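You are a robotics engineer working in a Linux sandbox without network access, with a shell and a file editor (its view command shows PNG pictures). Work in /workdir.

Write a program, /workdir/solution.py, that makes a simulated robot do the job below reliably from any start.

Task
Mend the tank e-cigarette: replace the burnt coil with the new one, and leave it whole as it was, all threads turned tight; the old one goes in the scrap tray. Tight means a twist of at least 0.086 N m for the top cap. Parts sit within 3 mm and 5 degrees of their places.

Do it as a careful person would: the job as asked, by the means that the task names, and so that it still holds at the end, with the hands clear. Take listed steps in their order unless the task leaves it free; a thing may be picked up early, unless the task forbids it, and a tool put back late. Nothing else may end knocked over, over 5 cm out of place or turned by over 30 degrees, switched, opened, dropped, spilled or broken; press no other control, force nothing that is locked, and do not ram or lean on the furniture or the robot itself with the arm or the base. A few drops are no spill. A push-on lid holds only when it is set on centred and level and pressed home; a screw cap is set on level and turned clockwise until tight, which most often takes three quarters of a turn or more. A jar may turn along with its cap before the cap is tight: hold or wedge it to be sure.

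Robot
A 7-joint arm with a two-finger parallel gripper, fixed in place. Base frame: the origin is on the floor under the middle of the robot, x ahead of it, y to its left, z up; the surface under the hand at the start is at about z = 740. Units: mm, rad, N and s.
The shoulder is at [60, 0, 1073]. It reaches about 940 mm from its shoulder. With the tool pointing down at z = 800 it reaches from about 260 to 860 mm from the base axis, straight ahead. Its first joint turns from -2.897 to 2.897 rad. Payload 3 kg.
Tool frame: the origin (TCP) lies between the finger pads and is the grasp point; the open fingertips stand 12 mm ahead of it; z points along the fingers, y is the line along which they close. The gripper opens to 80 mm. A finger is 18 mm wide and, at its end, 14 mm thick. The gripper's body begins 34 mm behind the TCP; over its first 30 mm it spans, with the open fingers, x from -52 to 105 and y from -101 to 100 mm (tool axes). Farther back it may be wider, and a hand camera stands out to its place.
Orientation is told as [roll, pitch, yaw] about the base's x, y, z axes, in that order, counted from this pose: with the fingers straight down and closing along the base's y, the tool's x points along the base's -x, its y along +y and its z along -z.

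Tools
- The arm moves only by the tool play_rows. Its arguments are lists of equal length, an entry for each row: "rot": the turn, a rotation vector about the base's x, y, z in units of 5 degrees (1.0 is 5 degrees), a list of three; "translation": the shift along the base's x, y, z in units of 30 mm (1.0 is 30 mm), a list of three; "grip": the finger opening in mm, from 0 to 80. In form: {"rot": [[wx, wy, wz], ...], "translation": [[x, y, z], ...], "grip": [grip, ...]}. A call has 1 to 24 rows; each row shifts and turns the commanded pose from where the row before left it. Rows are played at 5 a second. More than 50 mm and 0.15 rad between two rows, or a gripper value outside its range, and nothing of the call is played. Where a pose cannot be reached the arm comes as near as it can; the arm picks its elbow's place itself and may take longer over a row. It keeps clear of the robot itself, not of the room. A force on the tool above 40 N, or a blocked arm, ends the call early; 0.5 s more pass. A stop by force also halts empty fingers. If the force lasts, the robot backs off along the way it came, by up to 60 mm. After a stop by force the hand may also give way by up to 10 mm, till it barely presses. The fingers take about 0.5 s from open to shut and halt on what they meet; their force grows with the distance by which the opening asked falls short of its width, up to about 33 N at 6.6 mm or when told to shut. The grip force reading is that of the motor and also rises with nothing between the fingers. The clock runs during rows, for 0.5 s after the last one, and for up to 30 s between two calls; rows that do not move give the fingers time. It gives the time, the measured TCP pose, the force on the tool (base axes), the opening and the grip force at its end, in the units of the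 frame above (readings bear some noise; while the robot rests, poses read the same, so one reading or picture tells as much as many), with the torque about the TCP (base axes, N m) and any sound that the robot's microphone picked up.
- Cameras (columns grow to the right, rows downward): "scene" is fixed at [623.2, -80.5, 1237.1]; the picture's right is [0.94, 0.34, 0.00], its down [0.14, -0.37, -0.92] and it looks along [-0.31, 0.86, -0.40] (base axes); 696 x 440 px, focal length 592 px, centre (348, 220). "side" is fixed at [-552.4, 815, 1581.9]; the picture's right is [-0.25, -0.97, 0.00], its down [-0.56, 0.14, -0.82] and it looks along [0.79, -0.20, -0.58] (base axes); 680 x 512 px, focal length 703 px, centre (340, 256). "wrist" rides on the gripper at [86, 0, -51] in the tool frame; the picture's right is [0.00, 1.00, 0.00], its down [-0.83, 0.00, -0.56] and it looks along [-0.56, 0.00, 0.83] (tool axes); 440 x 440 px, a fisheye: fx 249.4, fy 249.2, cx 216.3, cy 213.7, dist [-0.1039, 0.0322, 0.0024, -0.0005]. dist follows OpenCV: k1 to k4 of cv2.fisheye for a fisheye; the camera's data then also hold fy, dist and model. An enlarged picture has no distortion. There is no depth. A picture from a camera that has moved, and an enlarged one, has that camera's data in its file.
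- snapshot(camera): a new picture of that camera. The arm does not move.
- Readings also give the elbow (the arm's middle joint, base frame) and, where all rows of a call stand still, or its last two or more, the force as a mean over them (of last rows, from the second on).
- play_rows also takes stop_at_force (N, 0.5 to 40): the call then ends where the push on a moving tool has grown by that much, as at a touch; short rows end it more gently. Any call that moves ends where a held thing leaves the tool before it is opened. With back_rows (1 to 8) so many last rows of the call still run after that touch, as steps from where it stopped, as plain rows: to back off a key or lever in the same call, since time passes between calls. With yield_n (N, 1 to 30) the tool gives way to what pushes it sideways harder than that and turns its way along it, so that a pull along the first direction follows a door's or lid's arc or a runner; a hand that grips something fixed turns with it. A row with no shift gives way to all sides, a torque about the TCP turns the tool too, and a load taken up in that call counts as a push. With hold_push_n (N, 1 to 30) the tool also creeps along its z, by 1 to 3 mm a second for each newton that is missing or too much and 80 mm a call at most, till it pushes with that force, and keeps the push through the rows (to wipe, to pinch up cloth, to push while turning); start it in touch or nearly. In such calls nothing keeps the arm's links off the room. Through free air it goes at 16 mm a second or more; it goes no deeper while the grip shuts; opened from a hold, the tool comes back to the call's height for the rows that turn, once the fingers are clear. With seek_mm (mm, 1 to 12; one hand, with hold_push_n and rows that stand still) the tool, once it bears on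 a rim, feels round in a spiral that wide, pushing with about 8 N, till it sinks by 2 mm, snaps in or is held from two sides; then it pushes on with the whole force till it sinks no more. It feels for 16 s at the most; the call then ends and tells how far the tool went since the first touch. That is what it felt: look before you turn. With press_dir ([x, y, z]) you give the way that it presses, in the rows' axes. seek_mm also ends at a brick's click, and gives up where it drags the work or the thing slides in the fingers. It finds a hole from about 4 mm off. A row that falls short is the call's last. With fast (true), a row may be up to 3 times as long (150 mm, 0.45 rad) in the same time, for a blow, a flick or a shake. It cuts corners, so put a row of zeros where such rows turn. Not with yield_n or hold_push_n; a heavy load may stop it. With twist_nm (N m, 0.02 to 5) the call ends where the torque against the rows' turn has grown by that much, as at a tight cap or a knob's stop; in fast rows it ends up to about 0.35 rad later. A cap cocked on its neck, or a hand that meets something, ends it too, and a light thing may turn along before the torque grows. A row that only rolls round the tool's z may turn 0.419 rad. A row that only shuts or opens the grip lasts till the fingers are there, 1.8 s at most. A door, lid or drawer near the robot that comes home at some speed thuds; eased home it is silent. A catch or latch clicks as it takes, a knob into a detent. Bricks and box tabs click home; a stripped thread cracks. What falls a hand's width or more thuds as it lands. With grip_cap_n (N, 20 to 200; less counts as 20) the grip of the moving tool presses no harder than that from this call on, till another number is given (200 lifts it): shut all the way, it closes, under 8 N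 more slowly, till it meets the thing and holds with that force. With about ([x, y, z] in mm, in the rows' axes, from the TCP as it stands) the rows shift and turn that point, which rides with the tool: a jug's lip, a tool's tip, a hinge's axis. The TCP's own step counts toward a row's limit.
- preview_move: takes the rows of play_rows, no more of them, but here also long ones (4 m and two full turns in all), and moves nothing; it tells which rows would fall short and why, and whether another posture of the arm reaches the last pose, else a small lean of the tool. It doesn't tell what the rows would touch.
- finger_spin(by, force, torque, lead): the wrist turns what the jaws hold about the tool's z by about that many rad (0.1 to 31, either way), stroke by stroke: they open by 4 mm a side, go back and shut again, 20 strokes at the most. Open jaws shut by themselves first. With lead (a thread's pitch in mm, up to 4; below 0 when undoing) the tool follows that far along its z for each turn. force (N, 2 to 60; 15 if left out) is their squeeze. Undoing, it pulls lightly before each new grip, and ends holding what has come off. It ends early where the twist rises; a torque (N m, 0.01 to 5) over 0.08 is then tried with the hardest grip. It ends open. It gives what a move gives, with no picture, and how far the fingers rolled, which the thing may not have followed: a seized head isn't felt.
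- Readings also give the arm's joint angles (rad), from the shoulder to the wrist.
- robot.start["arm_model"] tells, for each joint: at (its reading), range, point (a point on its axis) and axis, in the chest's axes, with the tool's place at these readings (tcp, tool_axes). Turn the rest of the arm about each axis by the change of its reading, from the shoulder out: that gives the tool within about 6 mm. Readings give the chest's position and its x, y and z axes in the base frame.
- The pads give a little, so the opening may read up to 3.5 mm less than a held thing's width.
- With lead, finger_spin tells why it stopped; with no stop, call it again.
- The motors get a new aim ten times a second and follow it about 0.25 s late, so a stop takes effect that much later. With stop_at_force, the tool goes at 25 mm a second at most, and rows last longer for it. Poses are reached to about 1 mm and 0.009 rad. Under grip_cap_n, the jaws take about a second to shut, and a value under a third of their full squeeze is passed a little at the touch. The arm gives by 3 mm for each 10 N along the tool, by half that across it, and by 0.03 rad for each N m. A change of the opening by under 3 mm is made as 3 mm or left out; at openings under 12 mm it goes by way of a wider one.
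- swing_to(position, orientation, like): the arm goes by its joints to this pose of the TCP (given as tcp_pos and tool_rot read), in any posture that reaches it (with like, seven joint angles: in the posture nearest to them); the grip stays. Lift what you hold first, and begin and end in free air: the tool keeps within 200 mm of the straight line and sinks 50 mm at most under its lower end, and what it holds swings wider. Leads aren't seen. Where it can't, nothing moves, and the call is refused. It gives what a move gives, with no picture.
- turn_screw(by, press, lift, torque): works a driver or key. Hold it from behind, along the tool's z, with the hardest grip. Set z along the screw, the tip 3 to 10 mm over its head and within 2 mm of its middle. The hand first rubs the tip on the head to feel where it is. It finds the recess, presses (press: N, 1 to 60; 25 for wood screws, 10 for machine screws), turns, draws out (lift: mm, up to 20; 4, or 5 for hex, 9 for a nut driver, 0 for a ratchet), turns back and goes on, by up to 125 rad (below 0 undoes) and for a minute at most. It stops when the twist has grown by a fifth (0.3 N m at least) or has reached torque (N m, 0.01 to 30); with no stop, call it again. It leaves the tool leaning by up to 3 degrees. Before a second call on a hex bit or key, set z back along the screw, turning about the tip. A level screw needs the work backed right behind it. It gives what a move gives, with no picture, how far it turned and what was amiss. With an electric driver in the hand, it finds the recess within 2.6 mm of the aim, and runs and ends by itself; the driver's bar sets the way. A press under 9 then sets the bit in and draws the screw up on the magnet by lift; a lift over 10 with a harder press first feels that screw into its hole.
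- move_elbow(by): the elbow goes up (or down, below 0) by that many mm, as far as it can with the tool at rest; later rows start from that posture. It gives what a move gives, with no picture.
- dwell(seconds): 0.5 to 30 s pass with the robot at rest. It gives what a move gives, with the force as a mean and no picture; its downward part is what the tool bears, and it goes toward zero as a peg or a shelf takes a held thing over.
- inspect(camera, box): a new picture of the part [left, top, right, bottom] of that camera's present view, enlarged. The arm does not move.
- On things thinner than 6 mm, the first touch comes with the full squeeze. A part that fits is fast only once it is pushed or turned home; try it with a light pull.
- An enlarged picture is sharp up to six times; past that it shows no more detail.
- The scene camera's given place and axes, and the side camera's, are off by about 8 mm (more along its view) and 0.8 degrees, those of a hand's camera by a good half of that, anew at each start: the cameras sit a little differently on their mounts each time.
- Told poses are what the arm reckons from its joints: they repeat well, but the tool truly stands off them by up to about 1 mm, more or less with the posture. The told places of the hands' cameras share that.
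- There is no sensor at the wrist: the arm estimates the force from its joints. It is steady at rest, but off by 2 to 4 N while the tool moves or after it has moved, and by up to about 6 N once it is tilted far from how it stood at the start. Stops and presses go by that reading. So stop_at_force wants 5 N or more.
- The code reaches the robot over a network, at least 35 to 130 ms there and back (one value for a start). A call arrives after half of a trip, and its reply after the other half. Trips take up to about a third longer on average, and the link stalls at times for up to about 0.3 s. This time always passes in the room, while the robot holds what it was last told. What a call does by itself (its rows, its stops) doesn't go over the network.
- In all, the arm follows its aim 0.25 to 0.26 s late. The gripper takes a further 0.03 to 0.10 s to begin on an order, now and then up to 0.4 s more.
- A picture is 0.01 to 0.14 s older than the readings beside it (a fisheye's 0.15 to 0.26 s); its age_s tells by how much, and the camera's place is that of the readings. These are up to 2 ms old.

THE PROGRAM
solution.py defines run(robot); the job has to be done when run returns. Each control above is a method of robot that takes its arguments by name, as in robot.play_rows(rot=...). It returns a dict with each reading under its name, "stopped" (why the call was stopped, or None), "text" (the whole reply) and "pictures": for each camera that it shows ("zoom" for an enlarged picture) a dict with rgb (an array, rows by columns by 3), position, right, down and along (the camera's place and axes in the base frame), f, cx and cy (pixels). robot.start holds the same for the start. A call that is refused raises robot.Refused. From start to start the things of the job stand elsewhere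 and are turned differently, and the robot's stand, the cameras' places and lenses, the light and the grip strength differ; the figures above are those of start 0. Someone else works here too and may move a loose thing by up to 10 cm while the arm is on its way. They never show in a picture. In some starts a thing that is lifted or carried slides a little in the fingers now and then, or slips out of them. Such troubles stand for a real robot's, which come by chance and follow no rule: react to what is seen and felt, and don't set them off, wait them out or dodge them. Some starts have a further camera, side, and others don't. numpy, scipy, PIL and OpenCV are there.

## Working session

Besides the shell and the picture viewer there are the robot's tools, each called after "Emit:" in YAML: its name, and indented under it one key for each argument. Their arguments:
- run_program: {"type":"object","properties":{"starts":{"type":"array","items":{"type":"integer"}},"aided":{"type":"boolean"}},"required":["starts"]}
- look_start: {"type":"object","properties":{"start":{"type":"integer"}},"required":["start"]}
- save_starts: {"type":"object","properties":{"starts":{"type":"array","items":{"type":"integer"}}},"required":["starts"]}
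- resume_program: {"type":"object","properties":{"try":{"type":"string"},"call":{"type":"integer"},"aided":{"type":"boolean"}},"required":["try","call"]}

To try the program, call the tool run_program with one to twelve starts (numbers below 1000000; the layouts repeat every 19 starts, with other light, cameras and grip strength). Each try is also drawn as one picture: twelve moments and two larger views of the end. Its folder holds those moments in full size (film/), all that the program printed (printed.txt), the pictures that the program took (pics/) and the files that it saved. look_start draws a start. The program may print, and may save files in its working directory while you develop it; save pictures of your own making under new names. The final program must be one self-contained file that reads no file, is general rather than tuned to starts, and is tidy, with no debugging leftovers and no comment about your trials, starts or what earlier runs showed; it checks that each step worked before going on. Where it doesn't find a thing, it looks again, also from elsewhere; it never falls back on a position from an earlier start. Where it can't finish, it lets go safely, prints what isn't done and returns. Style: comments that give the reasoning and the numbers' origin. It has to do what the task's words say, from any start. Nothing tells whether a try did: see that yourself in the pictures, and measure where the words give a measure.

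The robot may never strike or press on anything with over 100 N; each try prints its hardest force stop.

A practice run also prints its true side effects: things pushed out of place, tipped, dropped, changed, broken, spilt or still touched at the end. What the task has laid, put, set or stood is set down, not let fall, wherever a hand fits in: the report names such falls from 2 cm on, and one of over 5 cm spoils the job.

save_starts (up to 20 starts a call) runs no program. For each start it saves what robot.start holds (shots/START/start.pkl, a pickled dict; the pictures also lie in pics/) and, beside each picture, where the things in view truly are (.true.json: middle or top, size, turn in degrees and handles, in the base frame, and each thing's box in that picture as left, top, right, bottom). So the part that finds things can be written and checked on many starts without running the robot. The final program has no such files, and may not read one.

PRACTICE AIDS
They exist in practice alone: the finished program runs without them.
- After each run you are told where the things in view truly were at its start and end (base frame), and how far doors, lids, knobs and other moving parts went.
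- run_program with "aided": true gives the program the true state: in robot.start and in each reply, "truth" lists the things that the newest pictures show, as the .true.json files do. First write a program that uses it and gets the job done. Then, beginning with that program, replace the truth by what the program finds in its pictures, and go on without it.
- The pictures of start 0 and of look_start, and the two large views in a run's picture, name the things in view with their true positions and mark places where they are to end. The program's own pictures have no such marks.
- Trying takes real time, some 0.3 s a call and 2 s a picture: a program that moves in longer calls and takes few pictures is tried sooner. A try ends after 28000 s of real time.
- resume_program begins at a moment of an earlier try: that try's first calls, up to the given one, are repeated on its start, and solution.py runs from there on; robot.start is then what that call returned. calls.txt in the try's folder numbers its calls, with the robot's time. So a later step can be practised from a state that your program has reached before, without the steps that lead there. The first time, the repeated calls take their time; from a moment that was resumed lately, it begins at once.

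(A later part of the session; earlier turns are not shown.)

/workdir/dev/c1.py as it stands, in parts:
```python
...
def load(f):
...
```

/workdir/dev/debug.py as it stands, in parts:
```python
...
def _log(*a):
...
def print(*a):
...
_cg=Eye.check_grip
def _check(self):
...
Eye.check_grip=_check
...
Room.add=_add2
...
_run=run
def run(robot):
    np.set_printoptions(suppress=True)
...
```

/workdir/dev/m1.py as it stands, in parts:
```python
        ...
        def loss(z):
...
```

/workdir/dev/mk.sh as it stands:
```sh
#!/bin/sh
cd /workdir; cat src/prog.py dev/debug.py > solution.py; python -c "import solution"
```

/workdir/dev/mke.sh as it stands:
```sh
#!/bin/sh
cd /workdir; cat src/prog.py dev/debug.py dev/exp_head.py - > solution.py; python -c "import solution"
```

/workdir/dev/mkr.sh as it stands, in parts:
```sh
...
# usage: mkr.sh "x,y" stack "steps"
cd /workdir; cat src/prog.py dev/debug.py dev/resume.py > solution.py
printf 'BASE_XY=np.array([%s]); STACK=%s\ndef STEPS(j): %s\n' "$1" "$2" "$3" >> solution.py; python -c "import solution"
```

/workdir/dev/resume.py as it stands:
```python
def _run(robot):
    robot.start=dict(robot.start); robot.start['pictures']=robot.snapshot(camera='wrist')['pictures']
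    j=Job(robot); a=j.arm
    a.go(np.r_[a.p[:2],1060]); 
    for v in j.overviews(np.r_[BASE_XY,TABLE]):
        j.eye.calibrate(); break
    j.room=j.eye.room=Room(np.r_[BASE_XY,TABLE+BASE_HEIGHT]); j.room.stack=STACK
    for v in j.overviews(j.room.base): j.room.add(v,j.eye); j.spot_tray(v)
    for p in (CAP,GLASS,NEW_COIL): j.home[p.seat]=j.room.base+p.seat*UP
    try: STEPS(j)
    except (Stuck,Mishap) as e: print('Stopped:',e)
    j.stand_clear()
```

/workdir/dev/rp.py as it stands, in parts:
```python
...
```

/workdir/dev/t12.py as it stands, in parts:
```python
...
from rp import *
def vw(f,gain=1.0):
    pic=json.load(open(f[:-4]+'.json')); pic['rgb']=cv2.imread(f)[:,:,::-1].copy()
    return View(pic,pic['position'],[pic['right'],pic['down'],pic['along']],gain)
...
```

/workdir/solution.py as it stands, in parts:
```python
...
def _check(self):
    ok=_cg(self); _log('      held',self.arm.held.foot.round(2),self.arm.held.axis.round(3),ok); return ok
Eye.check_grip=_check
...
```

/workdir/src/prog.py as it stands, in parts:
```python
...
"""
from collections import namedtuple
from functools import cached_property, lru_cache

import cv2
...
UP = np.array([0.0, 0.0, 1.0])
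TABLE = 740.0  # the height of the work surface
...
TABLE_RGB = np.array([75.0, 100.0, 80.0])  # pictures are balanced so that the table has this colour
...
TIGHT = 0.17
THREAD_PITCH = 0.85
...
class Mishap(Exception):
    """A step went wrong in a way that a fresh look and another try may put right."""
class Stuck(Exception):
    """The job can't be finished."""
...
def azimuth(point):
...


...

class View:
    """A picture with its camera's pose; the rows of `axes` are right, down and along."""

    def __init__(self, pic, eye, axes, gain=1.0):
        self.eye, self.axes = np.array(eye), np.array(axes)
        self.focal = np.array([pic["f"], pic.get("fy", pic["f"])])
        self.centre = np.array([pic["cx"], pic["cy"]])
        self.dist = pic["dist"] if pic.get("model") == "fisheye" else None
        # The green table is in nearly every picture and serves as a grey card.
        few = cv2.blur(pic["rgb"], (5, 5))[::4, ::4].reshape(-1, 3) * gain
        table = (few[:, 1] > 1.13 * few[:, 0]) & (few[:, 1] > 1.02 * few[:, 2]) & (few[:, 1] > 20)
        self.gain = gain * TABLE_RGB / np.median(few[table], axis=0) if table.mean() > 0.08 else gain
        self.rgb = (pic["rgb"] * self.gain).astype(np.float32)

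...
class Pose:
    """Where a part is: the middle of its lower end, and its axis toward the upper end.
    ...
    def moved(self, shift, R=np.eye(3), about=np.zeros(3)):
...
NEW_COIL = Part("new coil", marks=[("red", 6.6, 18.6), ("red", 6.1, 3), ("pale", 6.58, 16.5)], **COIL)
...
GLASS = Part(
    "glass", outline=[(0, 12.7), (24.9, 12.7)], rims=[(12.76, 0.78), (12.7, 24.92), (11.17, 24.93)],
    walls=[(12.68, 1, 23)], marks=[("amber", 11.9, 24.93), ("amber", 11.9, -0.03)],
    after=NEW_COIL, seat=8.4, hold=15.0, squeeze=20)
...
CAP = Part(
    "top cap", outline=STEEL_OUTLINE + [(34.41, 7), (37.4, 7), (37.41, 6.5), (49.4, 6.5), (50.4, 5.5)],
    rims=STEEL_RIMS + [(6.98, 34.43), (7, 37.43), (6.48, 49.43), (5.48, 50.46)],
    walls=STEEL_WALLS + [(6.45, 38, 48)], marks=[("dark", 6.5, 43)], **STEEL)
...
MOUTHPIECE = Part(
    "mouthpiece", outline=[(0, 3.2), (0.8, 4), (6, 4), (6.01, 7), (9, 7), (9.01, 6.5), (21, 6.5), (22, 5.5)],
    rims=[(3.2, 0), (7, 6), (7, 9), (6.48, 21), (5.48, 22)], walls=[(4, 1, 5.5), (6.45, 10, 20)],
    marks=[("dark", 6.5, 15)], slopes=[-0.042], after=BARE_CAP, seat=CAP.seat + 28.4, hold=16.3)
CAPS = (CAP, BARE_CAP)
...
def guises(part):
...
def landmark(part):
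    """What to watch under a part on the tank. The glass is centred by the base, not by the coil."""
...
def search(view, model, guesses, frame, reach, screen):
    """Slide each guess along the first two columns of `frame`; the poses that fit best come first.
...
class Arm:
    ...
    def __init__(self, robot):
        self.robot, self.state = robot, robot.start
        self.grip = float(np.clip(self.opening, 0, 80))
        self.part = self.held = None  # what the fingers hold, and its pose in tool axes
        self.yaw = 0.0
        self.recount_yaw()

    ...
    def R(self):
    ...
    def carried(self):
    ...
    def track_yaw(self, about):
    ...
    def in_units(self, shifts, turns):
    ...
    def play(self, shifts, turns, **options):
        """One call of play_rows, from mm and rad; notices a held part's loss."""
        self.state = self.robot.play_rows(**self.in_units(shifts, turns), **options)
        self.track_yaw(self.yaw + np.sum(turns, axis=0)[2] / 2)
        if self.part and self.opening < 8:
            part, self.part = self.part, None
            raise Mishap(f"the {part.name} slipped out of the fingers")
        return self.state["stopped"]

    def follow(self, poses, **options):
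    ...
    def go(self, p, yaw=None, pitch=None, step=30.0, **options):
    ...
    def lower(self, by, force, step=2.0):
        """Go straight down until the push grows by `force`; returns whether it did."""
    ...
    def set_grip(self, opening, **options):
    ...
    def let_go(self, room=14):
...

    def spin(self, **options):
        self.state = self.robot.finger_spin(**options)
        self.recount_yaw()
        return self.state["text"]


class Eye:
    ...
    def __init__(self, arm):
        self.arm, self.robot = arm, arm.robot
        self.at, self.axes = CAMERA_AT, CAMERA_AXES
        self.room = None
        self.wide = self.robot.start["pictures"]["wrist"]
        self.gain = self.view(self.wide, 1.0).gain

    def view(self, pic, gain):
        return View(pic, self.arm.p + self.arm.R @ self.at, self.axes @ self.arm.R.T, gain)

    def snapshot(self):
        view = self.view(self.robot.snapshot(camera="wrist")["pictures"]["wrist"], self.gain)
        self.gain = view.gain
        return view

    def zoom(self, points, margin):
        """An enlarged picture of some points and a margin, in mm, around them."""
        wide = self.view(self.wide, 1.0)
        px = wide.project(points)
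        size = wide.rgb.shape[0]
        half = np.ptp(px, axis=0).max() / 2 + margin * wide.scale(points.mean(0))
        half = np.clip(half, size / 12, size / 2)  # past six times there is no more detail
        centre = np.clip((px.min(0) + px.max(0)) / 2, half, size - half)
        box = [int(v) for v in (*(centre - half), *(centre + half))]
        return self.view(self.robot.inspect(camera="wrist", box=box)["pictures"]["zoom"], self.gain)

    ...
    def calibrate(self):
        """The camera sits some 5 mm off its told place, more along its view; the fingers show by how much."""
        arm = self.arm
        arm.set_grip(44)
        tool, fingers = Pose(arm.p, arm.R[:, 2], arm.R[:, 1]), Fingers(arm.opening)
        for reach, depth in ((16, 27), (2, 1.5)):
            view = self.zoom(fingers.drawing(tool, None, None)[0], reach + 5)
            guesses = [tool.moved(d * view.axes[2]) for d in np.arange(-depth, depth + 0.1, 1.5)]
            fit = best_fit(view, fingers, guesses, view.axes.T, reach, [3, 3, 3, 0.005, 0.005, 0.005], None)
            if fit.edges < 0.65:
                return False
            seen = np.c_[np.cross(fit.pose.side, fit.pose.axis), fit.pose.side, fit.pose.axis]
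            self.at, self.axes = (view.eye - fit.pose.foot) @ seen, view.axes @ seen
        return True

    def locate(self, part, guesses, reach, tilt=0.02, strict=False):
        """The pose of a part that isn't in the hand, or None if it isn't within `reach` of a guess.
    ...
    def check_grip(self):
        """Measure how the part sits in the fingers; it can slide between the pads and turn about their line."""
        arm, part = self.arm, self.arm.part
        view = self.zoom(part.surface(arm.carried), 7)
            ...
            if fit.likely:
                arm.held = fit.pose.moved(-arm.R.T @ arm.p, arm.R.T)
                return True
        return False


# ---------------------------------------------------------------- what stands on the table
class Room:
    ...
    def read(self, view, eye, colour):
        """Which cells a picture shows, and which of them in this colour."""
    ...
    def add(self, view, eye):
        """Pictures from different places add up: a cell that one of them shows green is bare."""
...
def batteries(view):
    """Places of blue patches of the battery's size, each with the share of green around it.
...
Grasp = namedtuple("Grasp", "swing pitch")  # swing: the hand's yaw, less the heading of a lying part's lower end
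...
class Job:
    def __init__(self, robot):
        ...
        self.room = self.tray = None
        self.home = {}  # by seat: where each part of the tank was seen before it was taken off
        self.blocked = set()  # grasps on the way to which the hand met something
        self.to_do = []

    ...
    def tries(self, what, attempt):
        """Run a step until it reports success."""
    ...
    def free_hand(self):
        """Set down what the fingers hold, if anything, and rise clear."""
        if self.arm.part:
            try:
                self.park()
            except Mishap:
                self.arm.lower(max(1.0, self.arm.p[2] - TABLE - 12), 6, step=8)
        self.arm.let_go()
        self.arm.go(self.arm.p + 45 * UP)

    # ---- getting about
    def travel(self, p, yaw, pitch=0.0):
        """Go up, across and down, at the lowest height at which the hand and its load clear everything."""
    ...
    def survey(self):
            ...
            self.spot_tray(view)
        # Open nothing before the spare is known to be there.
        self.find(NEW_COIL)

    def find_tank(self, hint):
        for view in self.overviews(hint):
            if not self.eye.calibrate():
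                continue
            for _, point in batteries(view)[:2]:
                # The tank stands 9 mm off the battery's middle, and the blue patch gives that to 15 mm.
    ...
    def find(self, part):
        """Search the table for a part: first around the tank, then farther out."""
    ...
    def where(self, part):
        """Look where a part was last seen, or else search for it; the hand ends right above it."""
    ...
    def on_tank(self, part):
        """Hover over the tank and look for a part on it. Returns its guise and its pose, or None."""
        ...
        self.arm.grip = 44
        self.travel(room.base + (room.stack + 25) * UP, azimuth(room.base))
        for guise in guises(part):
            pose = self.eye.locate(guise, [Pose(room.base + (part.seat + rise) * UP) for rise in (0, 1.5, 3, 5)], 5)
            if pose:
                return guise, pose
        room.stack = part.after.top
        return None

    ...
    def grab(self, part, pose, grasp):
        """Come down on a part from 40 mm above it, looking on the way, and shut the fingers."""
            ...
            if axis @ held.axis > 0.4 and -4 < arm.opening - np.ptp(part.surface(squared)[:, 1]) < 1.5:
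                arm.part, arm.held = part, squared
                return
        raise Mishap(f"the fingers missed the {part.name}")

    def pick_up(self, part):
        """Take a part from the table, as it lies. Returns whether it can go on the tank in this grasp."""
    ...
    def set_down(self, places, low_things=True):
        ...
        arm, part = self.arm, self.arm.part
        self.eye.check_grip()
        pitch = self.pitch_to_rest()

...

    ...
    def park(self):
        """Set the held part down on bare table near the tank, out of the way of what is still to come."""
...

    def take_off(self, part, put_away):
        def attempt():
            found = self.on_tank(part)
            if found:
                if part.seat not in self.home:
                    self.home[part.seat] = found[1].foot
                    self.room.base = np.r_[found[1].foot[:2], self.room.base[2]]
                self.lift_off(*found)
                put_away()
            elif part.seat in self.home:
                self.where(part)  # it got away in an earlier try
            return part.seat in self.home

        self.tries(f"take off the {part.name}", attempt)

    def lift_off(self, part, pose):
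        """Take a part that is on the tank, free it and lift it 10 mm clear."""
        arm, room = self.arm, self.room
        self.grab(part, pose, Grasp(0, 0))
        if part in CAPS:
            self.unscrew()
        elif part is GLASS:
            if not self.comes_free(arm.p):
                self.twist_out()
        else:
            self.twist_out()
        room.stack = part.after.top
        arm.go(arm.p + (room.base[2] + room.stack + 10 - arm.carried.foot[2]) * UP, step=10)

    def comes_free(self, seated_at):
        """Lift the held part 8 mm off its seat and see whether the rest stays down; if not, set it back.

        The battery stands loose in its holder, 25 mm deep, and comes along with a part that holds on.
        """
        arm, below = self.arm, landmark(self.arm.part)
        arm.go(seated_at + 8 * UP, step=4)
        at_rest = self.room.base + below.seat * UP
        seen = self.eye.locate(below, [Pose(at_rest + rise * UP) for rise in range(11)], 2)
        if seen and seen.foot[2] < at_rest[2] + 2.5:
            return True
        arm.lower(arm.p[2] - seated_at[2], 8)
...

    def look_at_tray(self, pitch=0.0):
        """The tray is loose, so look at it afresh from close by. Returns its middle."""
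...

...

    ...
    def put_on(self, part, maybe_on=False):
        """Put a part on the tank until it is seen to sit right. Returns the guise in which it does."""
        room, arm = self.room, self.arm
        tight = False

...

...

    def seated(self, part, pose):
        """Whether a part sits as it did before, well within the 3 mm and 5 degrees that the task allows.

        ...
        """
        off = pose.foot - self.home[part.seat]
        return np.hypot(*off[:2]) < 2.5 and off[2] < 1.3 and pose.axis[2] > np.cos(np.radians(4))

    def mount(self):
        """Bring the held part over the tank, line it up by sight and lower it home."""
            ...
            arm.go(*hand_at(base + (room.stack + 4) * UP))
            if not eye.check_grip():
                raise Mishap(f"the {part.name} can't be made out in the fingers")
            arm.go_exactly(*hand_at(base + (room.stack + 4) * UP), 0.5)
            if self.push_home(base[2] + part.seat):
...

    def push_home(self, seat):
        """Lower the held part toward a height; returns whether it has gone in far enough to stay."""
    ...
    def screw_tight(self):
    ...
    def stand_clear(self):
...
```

```bash
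cd /workdir; cp src/prog.py src/prog_v2.py; python - <<'E'
import re
s=open('src/prog.py').read()
def rep(a,b,n=1):
    global s
    assert s.count(a)==n,(s.count(a),a)
    s=s.replace(a,b)
rep('''from collections import namedtuple
''','''from collections import namedtuple
from contextlib import suppress
''')
# ---- colour balance
rep('''class View:
    """A picture with its camera's pose; the rows of `axes` are right, down and along."""

    def __init__(self, pic, eye, axes, gain=1.0):''','''def balance(rgb, gain=None):
    """The gains for red, green and blue that give the table, as a grey card, its set colour.

    Warm or cold light trades red for blue, but the table stays 15 % greener than the mean of the two.
    With a rough gain known, it can be told from the amber glass as well.
    """
    few = cv2.blur(rgb, (5, 5))[::4, ::4].reshape(-1, 3) + 1.0
    if gain is None:
        r, g, b = np.log(few).T
        table, gain = (g - (r + b) / 2 > 0.085) & (r - g < 0.1) & (g > 3), np.ones(3)
    else:
        r, g, b = np.log(few * gain).T
        table = (r - g < -0.12) & (b - g < -0.02) & (g > 3)
    return TABLE_RGB / np.median(few[table] - 1, axis=0) if table.mean() > 0.08 else gain


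class View:
    """A picture with its camera's pose; the rows of `axes` are right, down and along."""

    def __init__(self, pic, eye, axes, gain=None):''')
rep('''        # The green table is in nearly every picture and serves as a grey card.
        few = cv2.blur(pic["rgb"], (5, 5))[::4, ::4].reshape(-1, 3) * gain
        table = (few[:, 1] > 1.13 * few[:, 0]) & (few[:, 1] > 1.02 * few[:, 2]) & (few[:, 1] > 20)
        self.gain = gain * TABLE_RGB / np.median(few[table], axis=0) if table.mean() > 0.08 else gain
''','''        self.gain = balance(pic["rgb"], balance(pic["rgb"]) if gain is None else gain)
''')
rep('''        self.wide = self.robot.start["pictures"]["wrist"]
        self.gain = self.view(self.wide, 1.0).gain

    def view(self, pic, gain):
        return View(pic, self.arm.p + self.arm.R @ self.at, self.axes @ self.arm.R.T, gain)

    def snapshot(self):
        view = self.view(self.robot.snapshot(camera="wrist")["pictures"]["wrist"], self.gain)
        self.gain = view.gain
        return view
''','''        self.wide = self.robot.start["pictures"]["wrist"]  # the newest whole picture

    def view(self, pic, gain=None):
        return View(pic, self.arm.p + self.arm.R @ self.at, self.axes @ self.arm.R.T, gain)

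    def snapshot(self):
        self.wide = self.robot.snapshot(camera="wrist")["pictures"]["wrist"]
        return self.view(self.wide)
''')
rep('''        wide = self.view(self.wide, 1.0)
''','''        wide = self.view(self.wide)
''')
rep('''["pictures"]["zoom"], self.gain)''','''["pictures"]["zoom"], wide.gain)''')
# ---- slips
rep('''        self.part = self.held = None  # what the fingers hold, and its pose in tool axes
''','''        self.part = self.held = self.width = None  # what the fingers hold, its pose in tool axes, their opening
        self.slipped = set()
''')
rep('''        """One call of play_rows, from mm and rad; notices a held part's loss."""
        self.state = self.robot.play_rows(**self.in_units(shifts, turns), **options)
        self.track_yaw(self.yaw + np.sum(turns, axis=0)[2] / 2)
        if self.part and self.opening < 8:
            part, self.part = self.part, None
            raise Mishap(f"the {part.name} slipped out of the fingers")
        return self.state["stopped"]
''','''        """One call of play_rows, from mm and rad. The fingers close up when a held part slips."""
        self.state = self.robot.play_rows(**self.in_units(shifts, turns), **options)
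        self.track_yaw(self.yaw + np.sum(turns, axis=0)[2] / 2)
        part, stopped = self.part, self.state["stopped"]
        if part and (self.opening < self.width - 4 or "left the tool" in (stopped or "")):
            self.slipped.add(part)
            # They may catch the cap by its mouthpiece, the middle of which lies 15 mm over their hold.
            self.hold(part if self.opening > 8 else None, self.held.moved(-15 * UP @ self.R))
            raise Mishap(f"the {part.name} slipped")
        return stopped

    def hold(self, part, pose):
        self.part, self.held, self.width = part, pose, self.opening
''')
rep('''                arm.part, arm.held = part, squared
                return
''','''                arm.hold(part, squared)
                return
''')
rep('''                arm.held = fit.pose.moved(-arm.R.T @ arm.p, arm.R.T)
                return True
        return False
''','''                arm.held = fit.pose.moved(-arm.R.T @ arm.p, arm.R.T)
                return
        arm.set_grip(0)  # a fresh reading tells whether it has just slipped
        raise Mishap(f"the {part.name} can't be made out in the fingers")
''')
rep('''            if not eye.check_grip():
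                raise Mishap(f"the {part.name} can't be made out in the fingers")
''','''            eye.check_grip()
''')
rep('''        if self.arm.part:
            try:
                self.park()
            except Mishap:
                self.arm.lower(max(1.0, self.arm.p[2] - TABLE - 12), 6, step=8)
        self.arm.let_go()
        self.arm.go(self.arm.p + 45 * UP)
''','''        arm = self.arm
        for _ in range(2):
            if arm.part:
                with suppress(Mishap):
                    self.park()
        if arm.part:
            arm.let_down()
        arm.let_go()
        arm.go(arm.p + 45 * UP)
''')
rep('''    def spin(self, **options):''','''    def let_down(self):
        """Lower whatever the fingers hold onto whatever is under it, and let go."""
        self.part = None
        for _ in range(2):  # the reading may jump by 4 N as a move begins, which can end it early
            self.lower(max(0.1, self.p[2] - TABLE - 14), 6, step=4)
        self.let_go()

    def spin(self, **options):''')
# ---- on_tank: a second look
rep('''        self.travel(room.base + (room.stack + 25) * UP, azimuth(room.base))
        for guise in guises(part):
            pose = self.eye.locate(guise, [Pose(room.base + (part.seat + rise) * UP) for rise in (0, 1.5, 3, 5)], 5)
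            if pose:
                return guise, pose
''','''        guesses = [Pose(room.base + (part.seat + rise) * UP) for rise in (0, 1.5, 3, 5)]
        for swing in (0, 0.6):
            self.travel(room.base + (room.stack + 25) * UP, azimuth(room.base) + swing)
            for guise in guises(part):
                pose = self.eye.locate(guise, guesses, 5)
                if pose:
                    return guise, pose
''')
a=s.index('    def take_off(self'); b=s.index('    def look_at_tray')
s=s[:a]+'''    def take_off(self, part, put_away):
        def attempt():
            found = self.on_tank(part)
            if not found:
                return self.where(part)  # it got away in a mishap
            if part.seat not in self.home:
                self.home[part.seat] = found[1].foot
                self.room.base = np.r_[found[1].foot[:2], self.room.base[2]]
            self.lift_off(*found)
            put_away()
            return True

        self.tries(f"take off the {part.name}", attempt)

    def off_seat(self, part, pose):
        """How far a part on the tank stands from where it was at first."""
        return pose.foot - self.home.get(part.seat, self.room.base + part.seat * UP)

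    def lift_off(self, part, pose):
        """Take a part that is on the tank, free it and lift it 10 mm clear."""
        arm, room = self.arm, self.room
        self.grab(part, pose, Grasp(0, 0))
        try:
            if part in CAPS:
                # One that stands 2 mm proud is off its thread, though it may be cocked on the thread's start.
                free = self.off_seat(part, pose)[2] > 1.5 and self.twist_out() or self.unscrew()
            else:
                free = part is GLASS and self.comes_free(8) or self.twist_out()
            if not free:
                raise Mishap(f"the {part.name} holds on")
            arm.go(arm.p + (room.base[2] + part.after.top + 10 - arm.carried.foot[2]) * UP, step=10)
            self.eye.check_grip()
        except Mishap:
            if arm.part:  # it is still over its place, and is best put back
                arm.let_down()
            raise
        room.stack = part.after.top

    def comes_free(self, lift):
        """Lift the held part and see whether it is off its seat and the rest stays down; if not, set it back.

        The battery stands loose in its holder, 25 mm deep, and comes along with a part that holds on.
        """
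        arm, below = self.arm, landmark(self.arm.part)
        arm.go(arm.p + lift * UP, step=4)
        at_rest = self.room.base + below.seat * UP
        seen = self.eye.locate(below, [Pose(at_rest + rise * UP) for rise in range(12)], 2)
        if seen and seen.foot[2] < at_rest[2] + 2.5:
            return True
        arm.lower(12, 6, step=1.0)
        return False

    def unscrew(self):
        """The thread is 2.5 turns long. finger_spin's light pull may lift the battery and end it early."""
        arm = self.arm
        part, arm.part = arm.part, None
        if "come off" not in arm.spin(by=-20, force=25, lead=-THREAD_PITCH):
            return False
        arm.set_grip(0, grip_cap_n=part.squeeze)
        arm.hold(part, arm.held)
        return self.comes_free(5)

    def twist_out(self):
        """Free a part from an O-ring that holds more than the battery weighs.

        Twisted to and fro under a slight lift, a coil creeps out by 2 mm a rad.
        """
        arm = self.arm
        p, yaw = arm.p, arm.yaw
        for stroke in range(1, 9):
            arm.go(p + min(1.5 + stroke, 8) * UP, yaw + stroke % 2, 0.0)
        return self.comes_free(0)

'''+s[b:]
rep('''        off = pose.foot - self.home[part.seat]
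''','''        off = self.off_seat(part, pose)
''')
rep('''        """Put a part on the tank until it is seen to sit right. Returns the guise in which it does."""
''','''        """Put a part on the tank until it is seen to sit right. Returns its pose there."""
''')
open('src/prog.py','w').write(s)
E
grep -n "def put_on" -A75 src/prog.py | head -5; grep -n "check_grip\|\.gain" src/prog.py
```

```text
1282:    def put_on(self, part, maybe_on=False):
1283-        """Put a part on the tank until it is seen to sit right. Returns its pose there."""
1284-        room, arm = self.room, self.arm
1285-        tight = False
1286-
130:        self.gain = balance(pic["rgb"], balance(pic["rgb"]) if gain is None else gain)
131:        self.rgb = (pic["rgb"] * self.gain).astype(np.float32)
650:        return self.view(self.robot.inspect(camera="wrist", box=box)["pictures"]["zoom"], wide.gain)
690:    def check_grip(self):
1125:        self.eye.check_grip()
1139:        self.eye.check_grip()
1204:            self.eye.check_grip()
1329:        eye.check_grip()
1339:            eye.check_grip()
```

```bash
cd /workdir; wc -l src/prog.py; sed -n 1100,1260p src/prog.py
```

```text
1390 src/prog.py
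        self.room.refresh(view, self.eye)
        self.room.forget(part, pose, view)
        if part is GLASS and not stands(pose) and self.choose_grasp(part, pose) != (0, 0):
            pose = part.flipped(pose)  # its ends are alike
        grasp = self.choose_grasp(part, pose)
        self.grab(part, pose, grasp)
        self.blocked.clear()
        self.arm.go(self.arm.p + 12 * UP)
        return grasp.pitch == 0 and (pose.axis[2] > 0.8 if stands(pose) else grasp.swing == 0)

    def pitch_to_rest(self):
        """The hand's pitch at which the held part stands upright, lies level, or else will fall on its side."""
        x, y, z = self.arm.held.axis
        upright = np.arctan2(x, -z)
        if abs(y) > 0.7:
            return self.arm.pitch
        for pitch in (upright, wrap_near(upright - np.pi / 2, 0), wrap_near(upright + np.pi / 2, 0)):
            if abs(pitch) < 0.8:
                return pitch
        # It is upside down. It tips over from 0.5 rad, and the palm meets the table at 0.8.
        return 0.72

    def set_down(self, places, low_things=True):
        """Set the held part down at the first of these places where the hand has room."""
        arm, part = self.arm, self.arm.part
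        self.eye.check_grip()
        pitch = self.pitch_to_rest()

        def hand_at(place, yaw):
            pose = arm.held.moved(0, tool_axes(yaw, pitch))
            return place - np.r_[part.middle(pose)[:2], part.surface(pose)[:, 2].min()]

        swings = [s * a for a in np.arange(0, 2, np.pi / 8) for s in (1, -1)]
        options = ((place, azimuth(place) + swing) for place in places for swing in swings)
        place, yaw = next(((place, yaw) for place, yaw in options if self.room.hand_clearance(
            hand_at(place, yaw), yaw, pitch, arm.opening + 16, low_things) > 5), (None, None))
        if place is None:
            raise Mishap(f"there is no room to set the {part.name} down")
        self.travel(hand_at(place, yaw) + (12 if low_things else 30) * UP, yaw, pitch)
        self.eye.check_grip()
        pitch = self.pitch_to_rest()
        p = hand_at(place, yaw)
        arm.go(p + 10 * UP, yaw, pitch)
        for _ in range(3):
            # The reading may jump by 4 N as a move begins, which can end it early.
            arm.lower(arm.p[2] - p[2] + 1, 6)
            if arm.p[2] < p[2] + 1.5:
                break
        else:
            raise Mishap(f"something lies under the {part.name}")
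        self.room.loose[part] = arm.carried
        arm.let_go()
        arm.go(arm.p + 40 * UP)

    def park(self):
        """Set the held part down on bare table near the tank, out of the way of what is still to come."""
        room, part = self.room, self.arm.part
        yaw = azimuth(room.base)
        if self.arm.pitch < 1:
            room.refresh(self.eye.snapshot(), self.eye)
        keep_off = [(other.middle(pose), 70) for other, pose in room.loose.items()]
        # Only the cap stands high enough to meet the palm as it takes a coil, or the level wrist.
        keep_off += [(pose.foot, 135) for other, pose in room.loose.items() if {part, other} == {CAP, NEW_COIL}]
        if part is CAP:
            keep_off += [(room.base - back * heading(yaw + LEVEL_YAW + np.pi), 80) for back in (120, 200, 280)]
        near = 100 if stands(self.arm.carried) else 160  # a lying part may have to be taken at any yaw
        places = [np.r_[(room.base + r * heading(yaw + np.pi + s * a))[:2], TABLE]
                  for r in range(near, 300, 25) for a in np.arange(0, 1.8, 0.25) for s in (-1, 1)]
        self.set_down([p for p in places if room.lookup(room.to_low, p)[0] > 35
                       and all(np.linalg.norm((p - q)[:2]) > gap for q, gap in keep_off)])

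    # ---- taking the tank apart

    def take_off(self, part, put_away):
        def attempt():
            found = self.on_tank(part)
            if not found:
                return self.where(part)  # it got away in a mishap
            if part.seat not in self.home:
                self.home[part.seat] = found[1].foot
                self.room.base = np.r_[found[1].foot[:2], self.room.base[2]]
            self.lift_off(*found)
            put_away()
            return True

        self.tries(f"take off the {part.name}", attempt)

    def off_seat(self, part, pose):
        """How far a part on the tank stands from where it was at first."""
        return pose.foot - self.home.get(part.seat, self.room.base + part.seat * UP)

    def lift_off(self, part, pose):
        """Take a part that is on the tank, free it and lift it 10 mm clear."""
        arm, room = self.arm, self.room
        self.grab(part, pose, Grasp(0, 0))
        try:
            if part in CAPS:
                # One that stands 2 mm proud is off its thread, though it may be cocked on the thread's start.
                free = self.off_seat(part, pose)[2] > 1.5 and self.twist_out() or self.unscrew()
            else:
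                free = part is GLASS and self.comes_free(8) or self.twist_out()
            if not free:
                raise Mishap(f"the {part.name} holds on")
            arm.go(arm.p + (room.base[2] + part.after.top + 10 - arm.carried.foot[2]) * UP, step=10)
            self.eye.check_grip()
        except Mishap:
            if arm.part:  # it is still over its place, and is best put back
                arm.let_down()
            raise
        room.stack = part.after.top

    def comes_free(self, lift):
        """Lift the held part and see whether it is off its seat and the rest stays down; if not, set it back.

        The battery stands loose in its holder, 25 mm deep, and comes along with a part that holds on.
        """
        arm, below = self.arm, landmark(self.arm.part)
        arm.go(arm.p + lift * UP, step=4)
        at_rest = self.room.base + below.seat * UP
        seen = self.eye.locate(below, [Pose(at_rest + rise * UP) for rise in range(12)], 2)
        if seen and seen.foot[2] < at_rest[2] + 2.5:
            return True
        arm.lower(12, 6, step=1.0)
        return False

    def unscrew(self):
        """The thread is 2.5 turns long. finger_spin's light pull may lift the battery and end it early."""
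        arm = self.arm
        part, arm.part = arm.part, None
        if "come off" not in arm.spin(by=-20, force=25, lead=-THREAD_PITCH):
            return False
        arm.set_grip(0, grip_cap_n=part.squeeze)
        arm.hold(part, arm.held)
        return self.comes_free(5)

    def twist_out(self):
        """Free a part from an O-ring that holds more than the battery weighs.

        Twisted to and fro under a slight lift, a coil creeps out by 2 mm a rad.
        """
        arm = self.arm
        p, yaw = arm.p, arm.yaw
        for stroke in range(1, 9):
            arm.go(p + min(1.5 + stroke, 8) * UP, yaw + stroke % 2, 0.0)
        return self.comes_free(0)

    def look_at_tray(self, pitch=0.0):
        """The tray is loose, so look at it afresh from close by. Returns its middle."""
        def look():
            middle = self.tray.mean(0)
            self.travel(np.r_[middle, max(self.arm.p[2], TABLE + 130)], azimuth(middle), pitch)
            return self.spot_tray(self.eye.snapshot())

        if self.tray is None or not look():
            if not any(self.spot_tray(view) for view in self.overviews(self.room.base)):
                raise Stuck("the scrap tray is nowhere in sight")
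            look()
        return np.r_[self.tray.mean(0), TRAY_FLOOR]

    def into_tray(self):
        middle = self.look_at_tray(self.pitch_to_rest())
```

```bash
cd /workdir; sed -n 1260,1400p src/prog.py
```

```text
        middle = self.look_at_tray(self.pitch_to_rest())
        # The arm reaches 785 mm from its shoulder here, and the fingers have 16 mm to spare in the tray.
        nearer = np.clip(np.linalg.norm(middle[:2] - SHOULDER) - 785, 0, 16)
        self.set_down([middle - nearer * heading(azimuth(middle))], low_things=False)

    def scrap_old_coil(self):
        def lies_in_tray():
            return self.in_tray(OLD_COIL.middle(self.room.loose[OLD_COIL]))

        def attempt():
            self.look_at_tray()
            if OLD_COIL in self.room.loose and lies_in_tray() or self.where(OLD_COIL) and lies_in_tray():
                return True
            self.pick_up(OLD_COIL)
            self.into_tray()
            return False

        self.take_off(OLD_COIL, self.into_tray)
        self.tries("put the burnt coil in the tray", attempt)

    # ---- building the tank up

    def put_on(self, part, maybe_on=False):
        """Put a part on the tank until it is seen to sit right. Returns its pose there."""
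        room, arm = self.room, self.arm
        tight = False

        def attempt():
            nonlocal part, maybe_on, tight
            found = self.on_tank(part) if maybe_on else None
            if found:
                part = found[0]
                if self.seated(*found) and (tight or part not in CAPS):
                    room.stack = part.top
                    return True
                self.lift_off(*found)
            else:
                maybe_on = False
                if not self.pick_up(part):
                    self.park()
                    return False
            maybe_on, tight = True, False
            self.mount()
            if part in CAPS:
                self.screw_tight()
                tight = True
            return False

        self.tries(f"put the {part.name} on", attempt)
        return part

    def seated(self, part, pose):
        """Whether a part sits as it did before, well within the 3 mm and 5 degrees that the task allows.

        A coil that isn't pushed home stands 4 mm proud, and a cap that is two turns short 1.7 mm.
        """
        off = self.off_seat(part, pose)
        return np.hypot(*off[:2]) < 2.5 and off[2] < 1.3 and pose.axis[2] > np.cos(np.radians(4))

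    def mount(self):
        """Bring the held part over the tank, line it up by sight and lower it home."""
        arm, room, eye, part = self.arm, self.room, self.eye, self.arm.part
        below = landmark(part)

        def hand_at(foot):
            pitch = np.arctan2(arm.held.axis[0], -arm.held.axis[2])
            yaw = azimuth(foot) + (LEVEL_YAW if pitch > 1 else 0)
            return foot - tool_axes(yaw, pitch) @ arm.held.foot, yaw, pitch

        eye.check_grip()
        # From 30 mm over the stack the camera sees its top past the held part.
        self.travel(*hand_at(room.base + (room.stack + 30) * UP))
        for _ in range(3):
            arm.go(*hand_at(room.base + (room.stack + 30) * UP))
            seen = eye.locate(below, [Pose(room.base + below.seat * UP)], 5, tilt=0.01)
            if seen is None:
                raise Mishap(f"the {below.name} can't be made out under the {part.name}")
            base = seen.foot - below.seat * UP
            arm.go(*hand_at(base + (room.stack + 4) * UP))
            eye.check_grip()
            arm.go_exactly(*hand_at(base + (room.stack + 4) * UP), 0.5)
            if self.push_home(base[2] + part.seat):
                # Only a hand that points down along the cap can go on to turn it.
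                if part not in CAPS or abs(arm.pitch) > 0.03:
                    arm.let_go()
                    arm.go(arm.p + 25 * UP)
                return
        raise Mishap(f"the {part.name} doesn't go home")

    def push_home(self, seat):
        """Lower the held part toward a height; returns whether it has gone in far enough to stay."""
        arm, part = self.arm, self.arm.part
        if part in CAPS:
            seat += 2.3  # it comes to rest on the start of its thread
        # A push fit's O-ring takes some 12 N. The arm gives by 3 mm for each 10 N.
        for force in (7, 7) if part in (GLASS, *CAPS) else (15, 25):
            arm.lower(arm.carried.foot[2] - seat + force / 3, force, step=1.0)
            if arm.carried.foot[2] < seat + 1.3:
                return True
        return part not in CAPS and arm.carried.foot[2] < seat + 4.5

    def screw_tight(self):
        arm = self.arm
        if not arm.part:
            found = self.on_tank(CAP)
            if not found:
                raise Mishap("the cap didn't stay on the tank")
            self.grab(*found, Grasp(0, 0))
        arm.part = None  # finger_spin ends open
        for _ in range(5):
            if "twist at the wrist rose" in arm.spin(by=20, force=25, torque=TIGHT, lead=THREAD_PITCH):
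                arm.set_grip(44)
                return
        raise Mishap("the cap turns without getting tight")

    def close_tank(self):
        self.home[MOUTHPIECE.seat] = self.home[CAP.seat] + (MOUTHPIECE.seat - CAP.seat) * UP
        self.put_on(MOUTHPIECE, maybe_on=self.put_on(CAP) is CAP)

    def stand_clear(self):
        self.free_hand()
        self.arm.go(np.r_[self.arm.p[:2], max(self.arm.p[2], TABLE + 300)])


def run(robot):
    job = Job(robot)
    try:
        job.mend()
    except (Stuck, Mishap, robot.Refused) as reason:
        print(f"Stopped: {reason}. Not done: {'; '.join(job.to_do)}.")
    job.stand_clear()
```

```bash
cd /workdir; python - <<'E'
import glob,re,numpy as np
seat={'top cap':837.65,'glass':833.7,'burnt coil':834.4,'new coil':834.4,'mouthpiece':866.05}
for d in sorted(glob.glob('runs/03[13]_start*/log.txt')):
    o=[]
    for l in open(d):
        m=re.search(r'fit\d+ (.*?)\s+n=4 reach=5 foot \[(.*?)\].*edges (\S+)',l)
        if m and m.group(1) in seat and float(m.group(3))>0.5:
            v=[float(x) for x in m.group(2).split()]
            o.append('%s %+.1f'%(m.group(1)[:3],v[2]-seat[m.group(1)]))
    print(d[5:16],' | '.join(o))
E
```

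```text
031_start13 top +0.4 | gla +0.4 | bur +0.5 | new +0.2 | gla +0.4 | top +0.5 | mou +0.9
031_start14 top +0.3 | gla +0.6 | bur +0.4 | new +0.4 | gla +0.8 | top +0.1 | mou +0.3
031_start26 top +0.7 | gla +0.6 | bur +1.1 | new +0.4 | gla +1.3 | top +0.6 | mou +0.8
031_start35 top -0.1 | gla -0.1 | bur -0.2 | new -0.2 | gla +0.3 | top -0.0 | mou +0.4
033_start20 
033_start22 top +0.4 | top +2.1
033_start24 top +0.2
033_start25 top -0.2 | gla -0.4 | bur -0.4 | new -0.6 | gla +0.3 | top -0.1 | mou +0.0
033_start27 top -0.1 | gla -0.5 | bur +0.0 | new -0.3 | gla -0.3 | top -0.0 | mou +0.1
033_start29 
033_start30 top -0.2 | gla -0.3 | bur +0.1 | new -0.1 | gla -0.2 | top -0.1 | mou +0.4
033_start32 top -0.1 | gla +0.1 | bur +0.2 | new -0.1 | gla +0.6 | top -0.0 | mou +0.2
033_start34 top -0.5 | gla -0.4 | bur -0.7 | new -0.6 | gla -0.0 | top -0.4 | mou +0.2
033_start36 top -1.0 | gla -0.6 | bur -0.3 | new -1.0 | gla -0.8 | top -0.4 | mou -0.4
```

```bash
cd /workdir; python - <<'E'
s=open('src/prog.py').read()
def rep(a,b,n=1):
    global s
    assert s.count(a)==n,(s.count(a),a)
    s=s.replace(a,b)
rep('''        self.home = {}  # by seat: where each part of the tank was seen before it was taken off
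''','')
rep('''        # Open nothing before the spare is known to be there.
        self.find(NEW_COIL)
''','''        # Open nothing before the spare is known to be there.
        self.find(NEW_COIL)
        # The hand's height is off by up to 1 mm. The cap as it sits now is the measure for all seats.
        found = self.on_tank(CAP)
        if not found:
            raise Stuck("the top cap can't be made out")
        self.room.base = found[1].foot - CAP.seat * UP
''')
rep('''            if part.seat not in self.home:
                self.home[part.seat] = found[1].foot
                self.room.base = np.r_[found[1].foot[:2], self.room.base[2]]
''','''            self.room.base[:2] = found[1].foot[:2]  # the battery has some play in its holder
''')
rep('''        """How far a part on the tank stands from where it was at first."""
        return pose.foot - self.home.get(part.seat, self.room.base + part.seat * UP)
''','''        return pose.foot - (self.room.base + part.seat * UP)
''')
rep('''                # One that stands 2 mm proud is off its thread, though it may be cocked on the thread's start.
                free = self.off_seat(part, pose)[2] > 1.5 and self.twist_out() or self.unscrew()
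''','''                # One that stands proud is off its thread, though it may be cocked on the thread's start.
                free = (self.off_seat(part, pose)[2] > 1.2 and self.twist_out()) or self.unscrew()
''')
rep('''                free = part is GLASS and self.comes_free(8) or self.twist_out()
''','''                free = (part is GLASS and self.comes_free(8)) or self.twist_out()
''')
rep('''                arm.let_down()
            raise
''','''                arm.let_down(40)
            raise
''')
rep('''            arm.let_down()
        arm.let_go()
''','''            arm.let_down(max(1.0, arm.p[2] - TABLE - 14))
        arm.let_go()
''')
rep('''    def let_down(self):
        """Lower whatever the fingers hold onto whatever is under it, and let go."""
        self.part = None
        for _ in range(2):  # the reading may jump by 4 N as a move begins, which can end it early
            self.lower(max(0.1, self.p[2] - TABLE - 14), 6, step=4)
        self.let_go()
''','''    def let_down(self, by):
        """Lower whatever the fingers hold onto whatever is under it, and let go."""
        self.part = None
        self.lower(by, 8)
        self.let_go()
''')
a=s.index('    def put_on(self'); b=s.index('    def seated(self')
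s=s[:a]+'''    def put_on(self, part, maybe_on=False, fast=False):
        """Work on a part until it has been pushed or turned home ("fast") and is seen to sit right."""
        def attempt():
            nonlocal maybe_on, fast
            found = self.on_tank(part) if maybe_on else None
            if found and fast and self.seated(*found):
                return True
            loose, fast, maybe_on = not fast, False, bool(found)
            if found and loose:
                self.grab(*found, Grasp(0, 0))
                self.push_home(self.room.base[2] + part.seat)
            else:
                if found:
                    self.lift_off(*found)
                elif not self.pick_up(part):
                    self.park()
                    return False
                maybe_on = True
                self.mount()
            fast = self.finish()
            return False

        self.tries(f"put the {part.name} on", attempt)
        self.room.stack = part.top

'''+s[b:]
rep('''        A coil that isn't pushed home stands 4 mm proud, and a cap that is two turns short 1.7 mm.
        """
        off = self.off_seat(part, pose)
        return np.hypot(*off[:2]) < 2.5 and off[2] < 1.3 and pose.axis[2] > np.cos(np.radians(4))
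''','''        Heights read true to 0.7 mm. A coil that isn't pushed home stands 4 mm proud, a cocked cap 2 mm.
        """
        off = self.off_seat(part, pose)
        return np.hypot(*off[:2]) < 2.5 and off[2] < (1.1 if part in CAPS else 1.5) and pose.axis[2] > np.cos(0.07)
''')
rep('''            if self.push_home(base[2] + part.seat):
                # Only a hand that points down along the cap can go on to turn it.
                if part not in CAPS or abs(arm.pitch) > 0.03:
                    arm.let_go()
                    arm.go(arm.p + 25 * UP)
                return
''','''            if self.push_home(base[2] + part.seat):
                return
''')
a=s.index('    def screw_tight(self'); b=s.index('    def stand_clear(self')
s=s[:a]+'''    def finish(self):
        """Let go of a part that is in its place, screwing a cap tight first. Returns whether it is fast."""
        arm, is_cap = self.arm, self.arm.part in CAPS
        # Only a hand that points down along the cap can turn it.
        if not is_cap or abs(arm.pitch) > 0.03:
            arm.let_go()
            arm.go(arm.p + 25 * UP)
            return not is_cap
        arm.part = None  # finger_spin ends open
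        tight = any("twist at the wrist rose" in arm.spin(by=20, force=25, torque=TIGHT, lead=THREAD_PITCH)
                    for _ in range(2))
        if not tight:
            raise Mishap("the cap turns without getting tight")
        arm.set_grip(44)
        return True

    def close_tank(self):
        self.put_on(CAP)
        # A cap that fell, or was caught by its mouthpiece, may have it loose or lost.
        self.put_on(MOUTHPIECE, maybe_on=True, fast=CAP not in self.arm.slipped)

'''+s[b:]
rep('''    except (Stuck, Mishap, robot.Refused) as reason:
        print(f"Stopped: {reason}. Not done: {'; '.join(job.to_do)}.")
    job.stand_clear()''','''    except Exception as reason:  # whatever it is, the hand must still let go safely
        print(f"Stopped: {reason}. Not done: {'; '.join(job.to_do)}.")
    with suppress(robot.Refused):
        job.stand_clear()''')
open('src/prog.py','w').write(s)
d=open('dev/debug.py').read()
d=d.replace("""    ok=_cg(self); _log('      held',self.arm.held.foot.round(2),self.arm.held.axis.round(3),ok); return ok""","""    _cg(self); _log('      held',self.arm.held.foot.round(2),self.arm.held.axis.round(3))""")
d=d.replace("_run=run\n","""_mend=Job.mend
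def _mend2(self):
    try: _mend(self)
    except (Stuck,Mishap): raise
    except Exception:
        import traceback; print(traceback.format_exc()); raise
Job.mend=_mend2
_run=run
""")
open('dev/debug.py','w').write(d)
r=open('dev/resume.py').read()
r=r.replace("    for p in (CAP,GLASS,NEW_COIL): j.home[p.seat]=j.room.base+p.seat*UP\n","")
open('dev/resume.py','w').write(r)
E
dev/mk.sh; grep -n "home" src/prog.py | grep self.home; sed -i 's/def vw(f,gain=1.0)/def vw(f,gain=None)/' dev/t12.py
python - <<'E'
import sys,json,glob,os; sys.path.insert(0,'/workdir/dev')
from t12 import *
bad=0;n=0
for d in sorted(glob.glob('shots/*'),key=lambda s:int(s.split('/')[1])):
    T=None;hs=[]
    for cam in('wrist','scene','side'):
        f=d+'/pics/000_%s.png'%cam
        if not os.path.exists(f): continue
        for t in json.load(open(f[:-4]+'.true.json')):
            if t['name']=='top cap': T=np.array(t['centre'])
        hs+=[(round(float(s),2),cam,p) for s,p in batteries(vw(f))]
    hs.sort(key=lambda h:-h[0]); n+=1
    e=[int(np.hypot(*(h[2]-T)[:2])) for h in hs]
    if not e or e[0]>60: print(d,[(h[0],h[1],x) for h,x in zip(hs,e)])
print(n)
for f in ['runs/033_start20/pics/002_wrist.png','runs/033_start20/pics/008_wrist.png','runs/033_start29/pics/003_wrist.png','runs/033_start29/pics/009_wrist.png']: v=vw(f); print(v.gain,batteries(v))
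E
```

```text
Traceback (most recent call last):
  File "<stdin>", line 10, in <module>
TypeError: string indices must be integers, not 'str'
```

```bash
cd /workdir; head -c 400 shots/500/pics/000_scene.true.json; echo; cat > dev/t14.py <<'E'
import sys,json,glob,os; sys.path.insert(0,'/workdir/dev')
from t12 import *
def things(f):
    j=json.load(open(f[:-4]+'.true.json'))
    return next(v for v in j.values() if isinstance(v,list) and (not v or isinstance(v[0],dict)))
n=0
for d in sorted(glob.glob('shots/*'),key=lambda s:int(s.split('/')[1])):
    T=None;hs=[]
    for cam in('wrist','scene','side'):
        f=d+'/pics/000_%s.png'%cam
        if not os.path.exists(f): continue
        for t in things(f):
            if t['name']=='top cap': T=np.array(t['centre'])
        hs+=[(round(float(s),2),cam,p) for s,p in batteries(vw(f))]
    hs.sort(key=lambda h:-h[0]); n+=1
    e=[int(np.hypot(*(h[2]-T)[:2])) for h in hs]
    if not e or e[0]>60: print(d,[(h[0],h[1],x) for h,x in zip(hs,e)])
print(n)
for f in ['runs/033_start20/pics/002_wrist.png','runs/033_start20/pics/008_wrist.png','runs/033_start29/pics/003_wrist.png','runs/033_start29/pics/009_wrist.png']: v=vw(f); print(v.gain,batteries(v))
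E
python dev/t14.py
```

```text
{"time_s": 0.0, "things": [{"name": "tank glass", "centre": [354.0, 636.0, 846.0], "size": [25.0, 25.0, 24.0], "yaw": -45.0, "tilt": 0, "foot_top_z": [833.0, 858.0], "box": [275, 249, 292, 266]}, {"name": "new coil", "centre": [377.0, 453.0, 747.0], "size": [14.0, 14.0, 21.0], "yaw": -31.0, "tilt": 93, "foot_top_z": [739.0, 755.0], "box": [391, 299, 403, 310]}, {"name": "top cap", "centre": [354.0
79
[0.59 0.71 0.71] [(np.float32(0.6367832), array([374.79, 525.33, 803.98]))]
[0.62 0.76 0.75] [(np.float32(0.7152534), array([375.1 , 536.36, 803.98]))]
[0.7  0.93 1.  ] [(np.float32(0.9115247), array([585.68, 106.59, 803.98]))]
[0.7  0.93 1.  ] [(np.float32(0.9330422), array([593.95, 116.97, 803.98]))]
```

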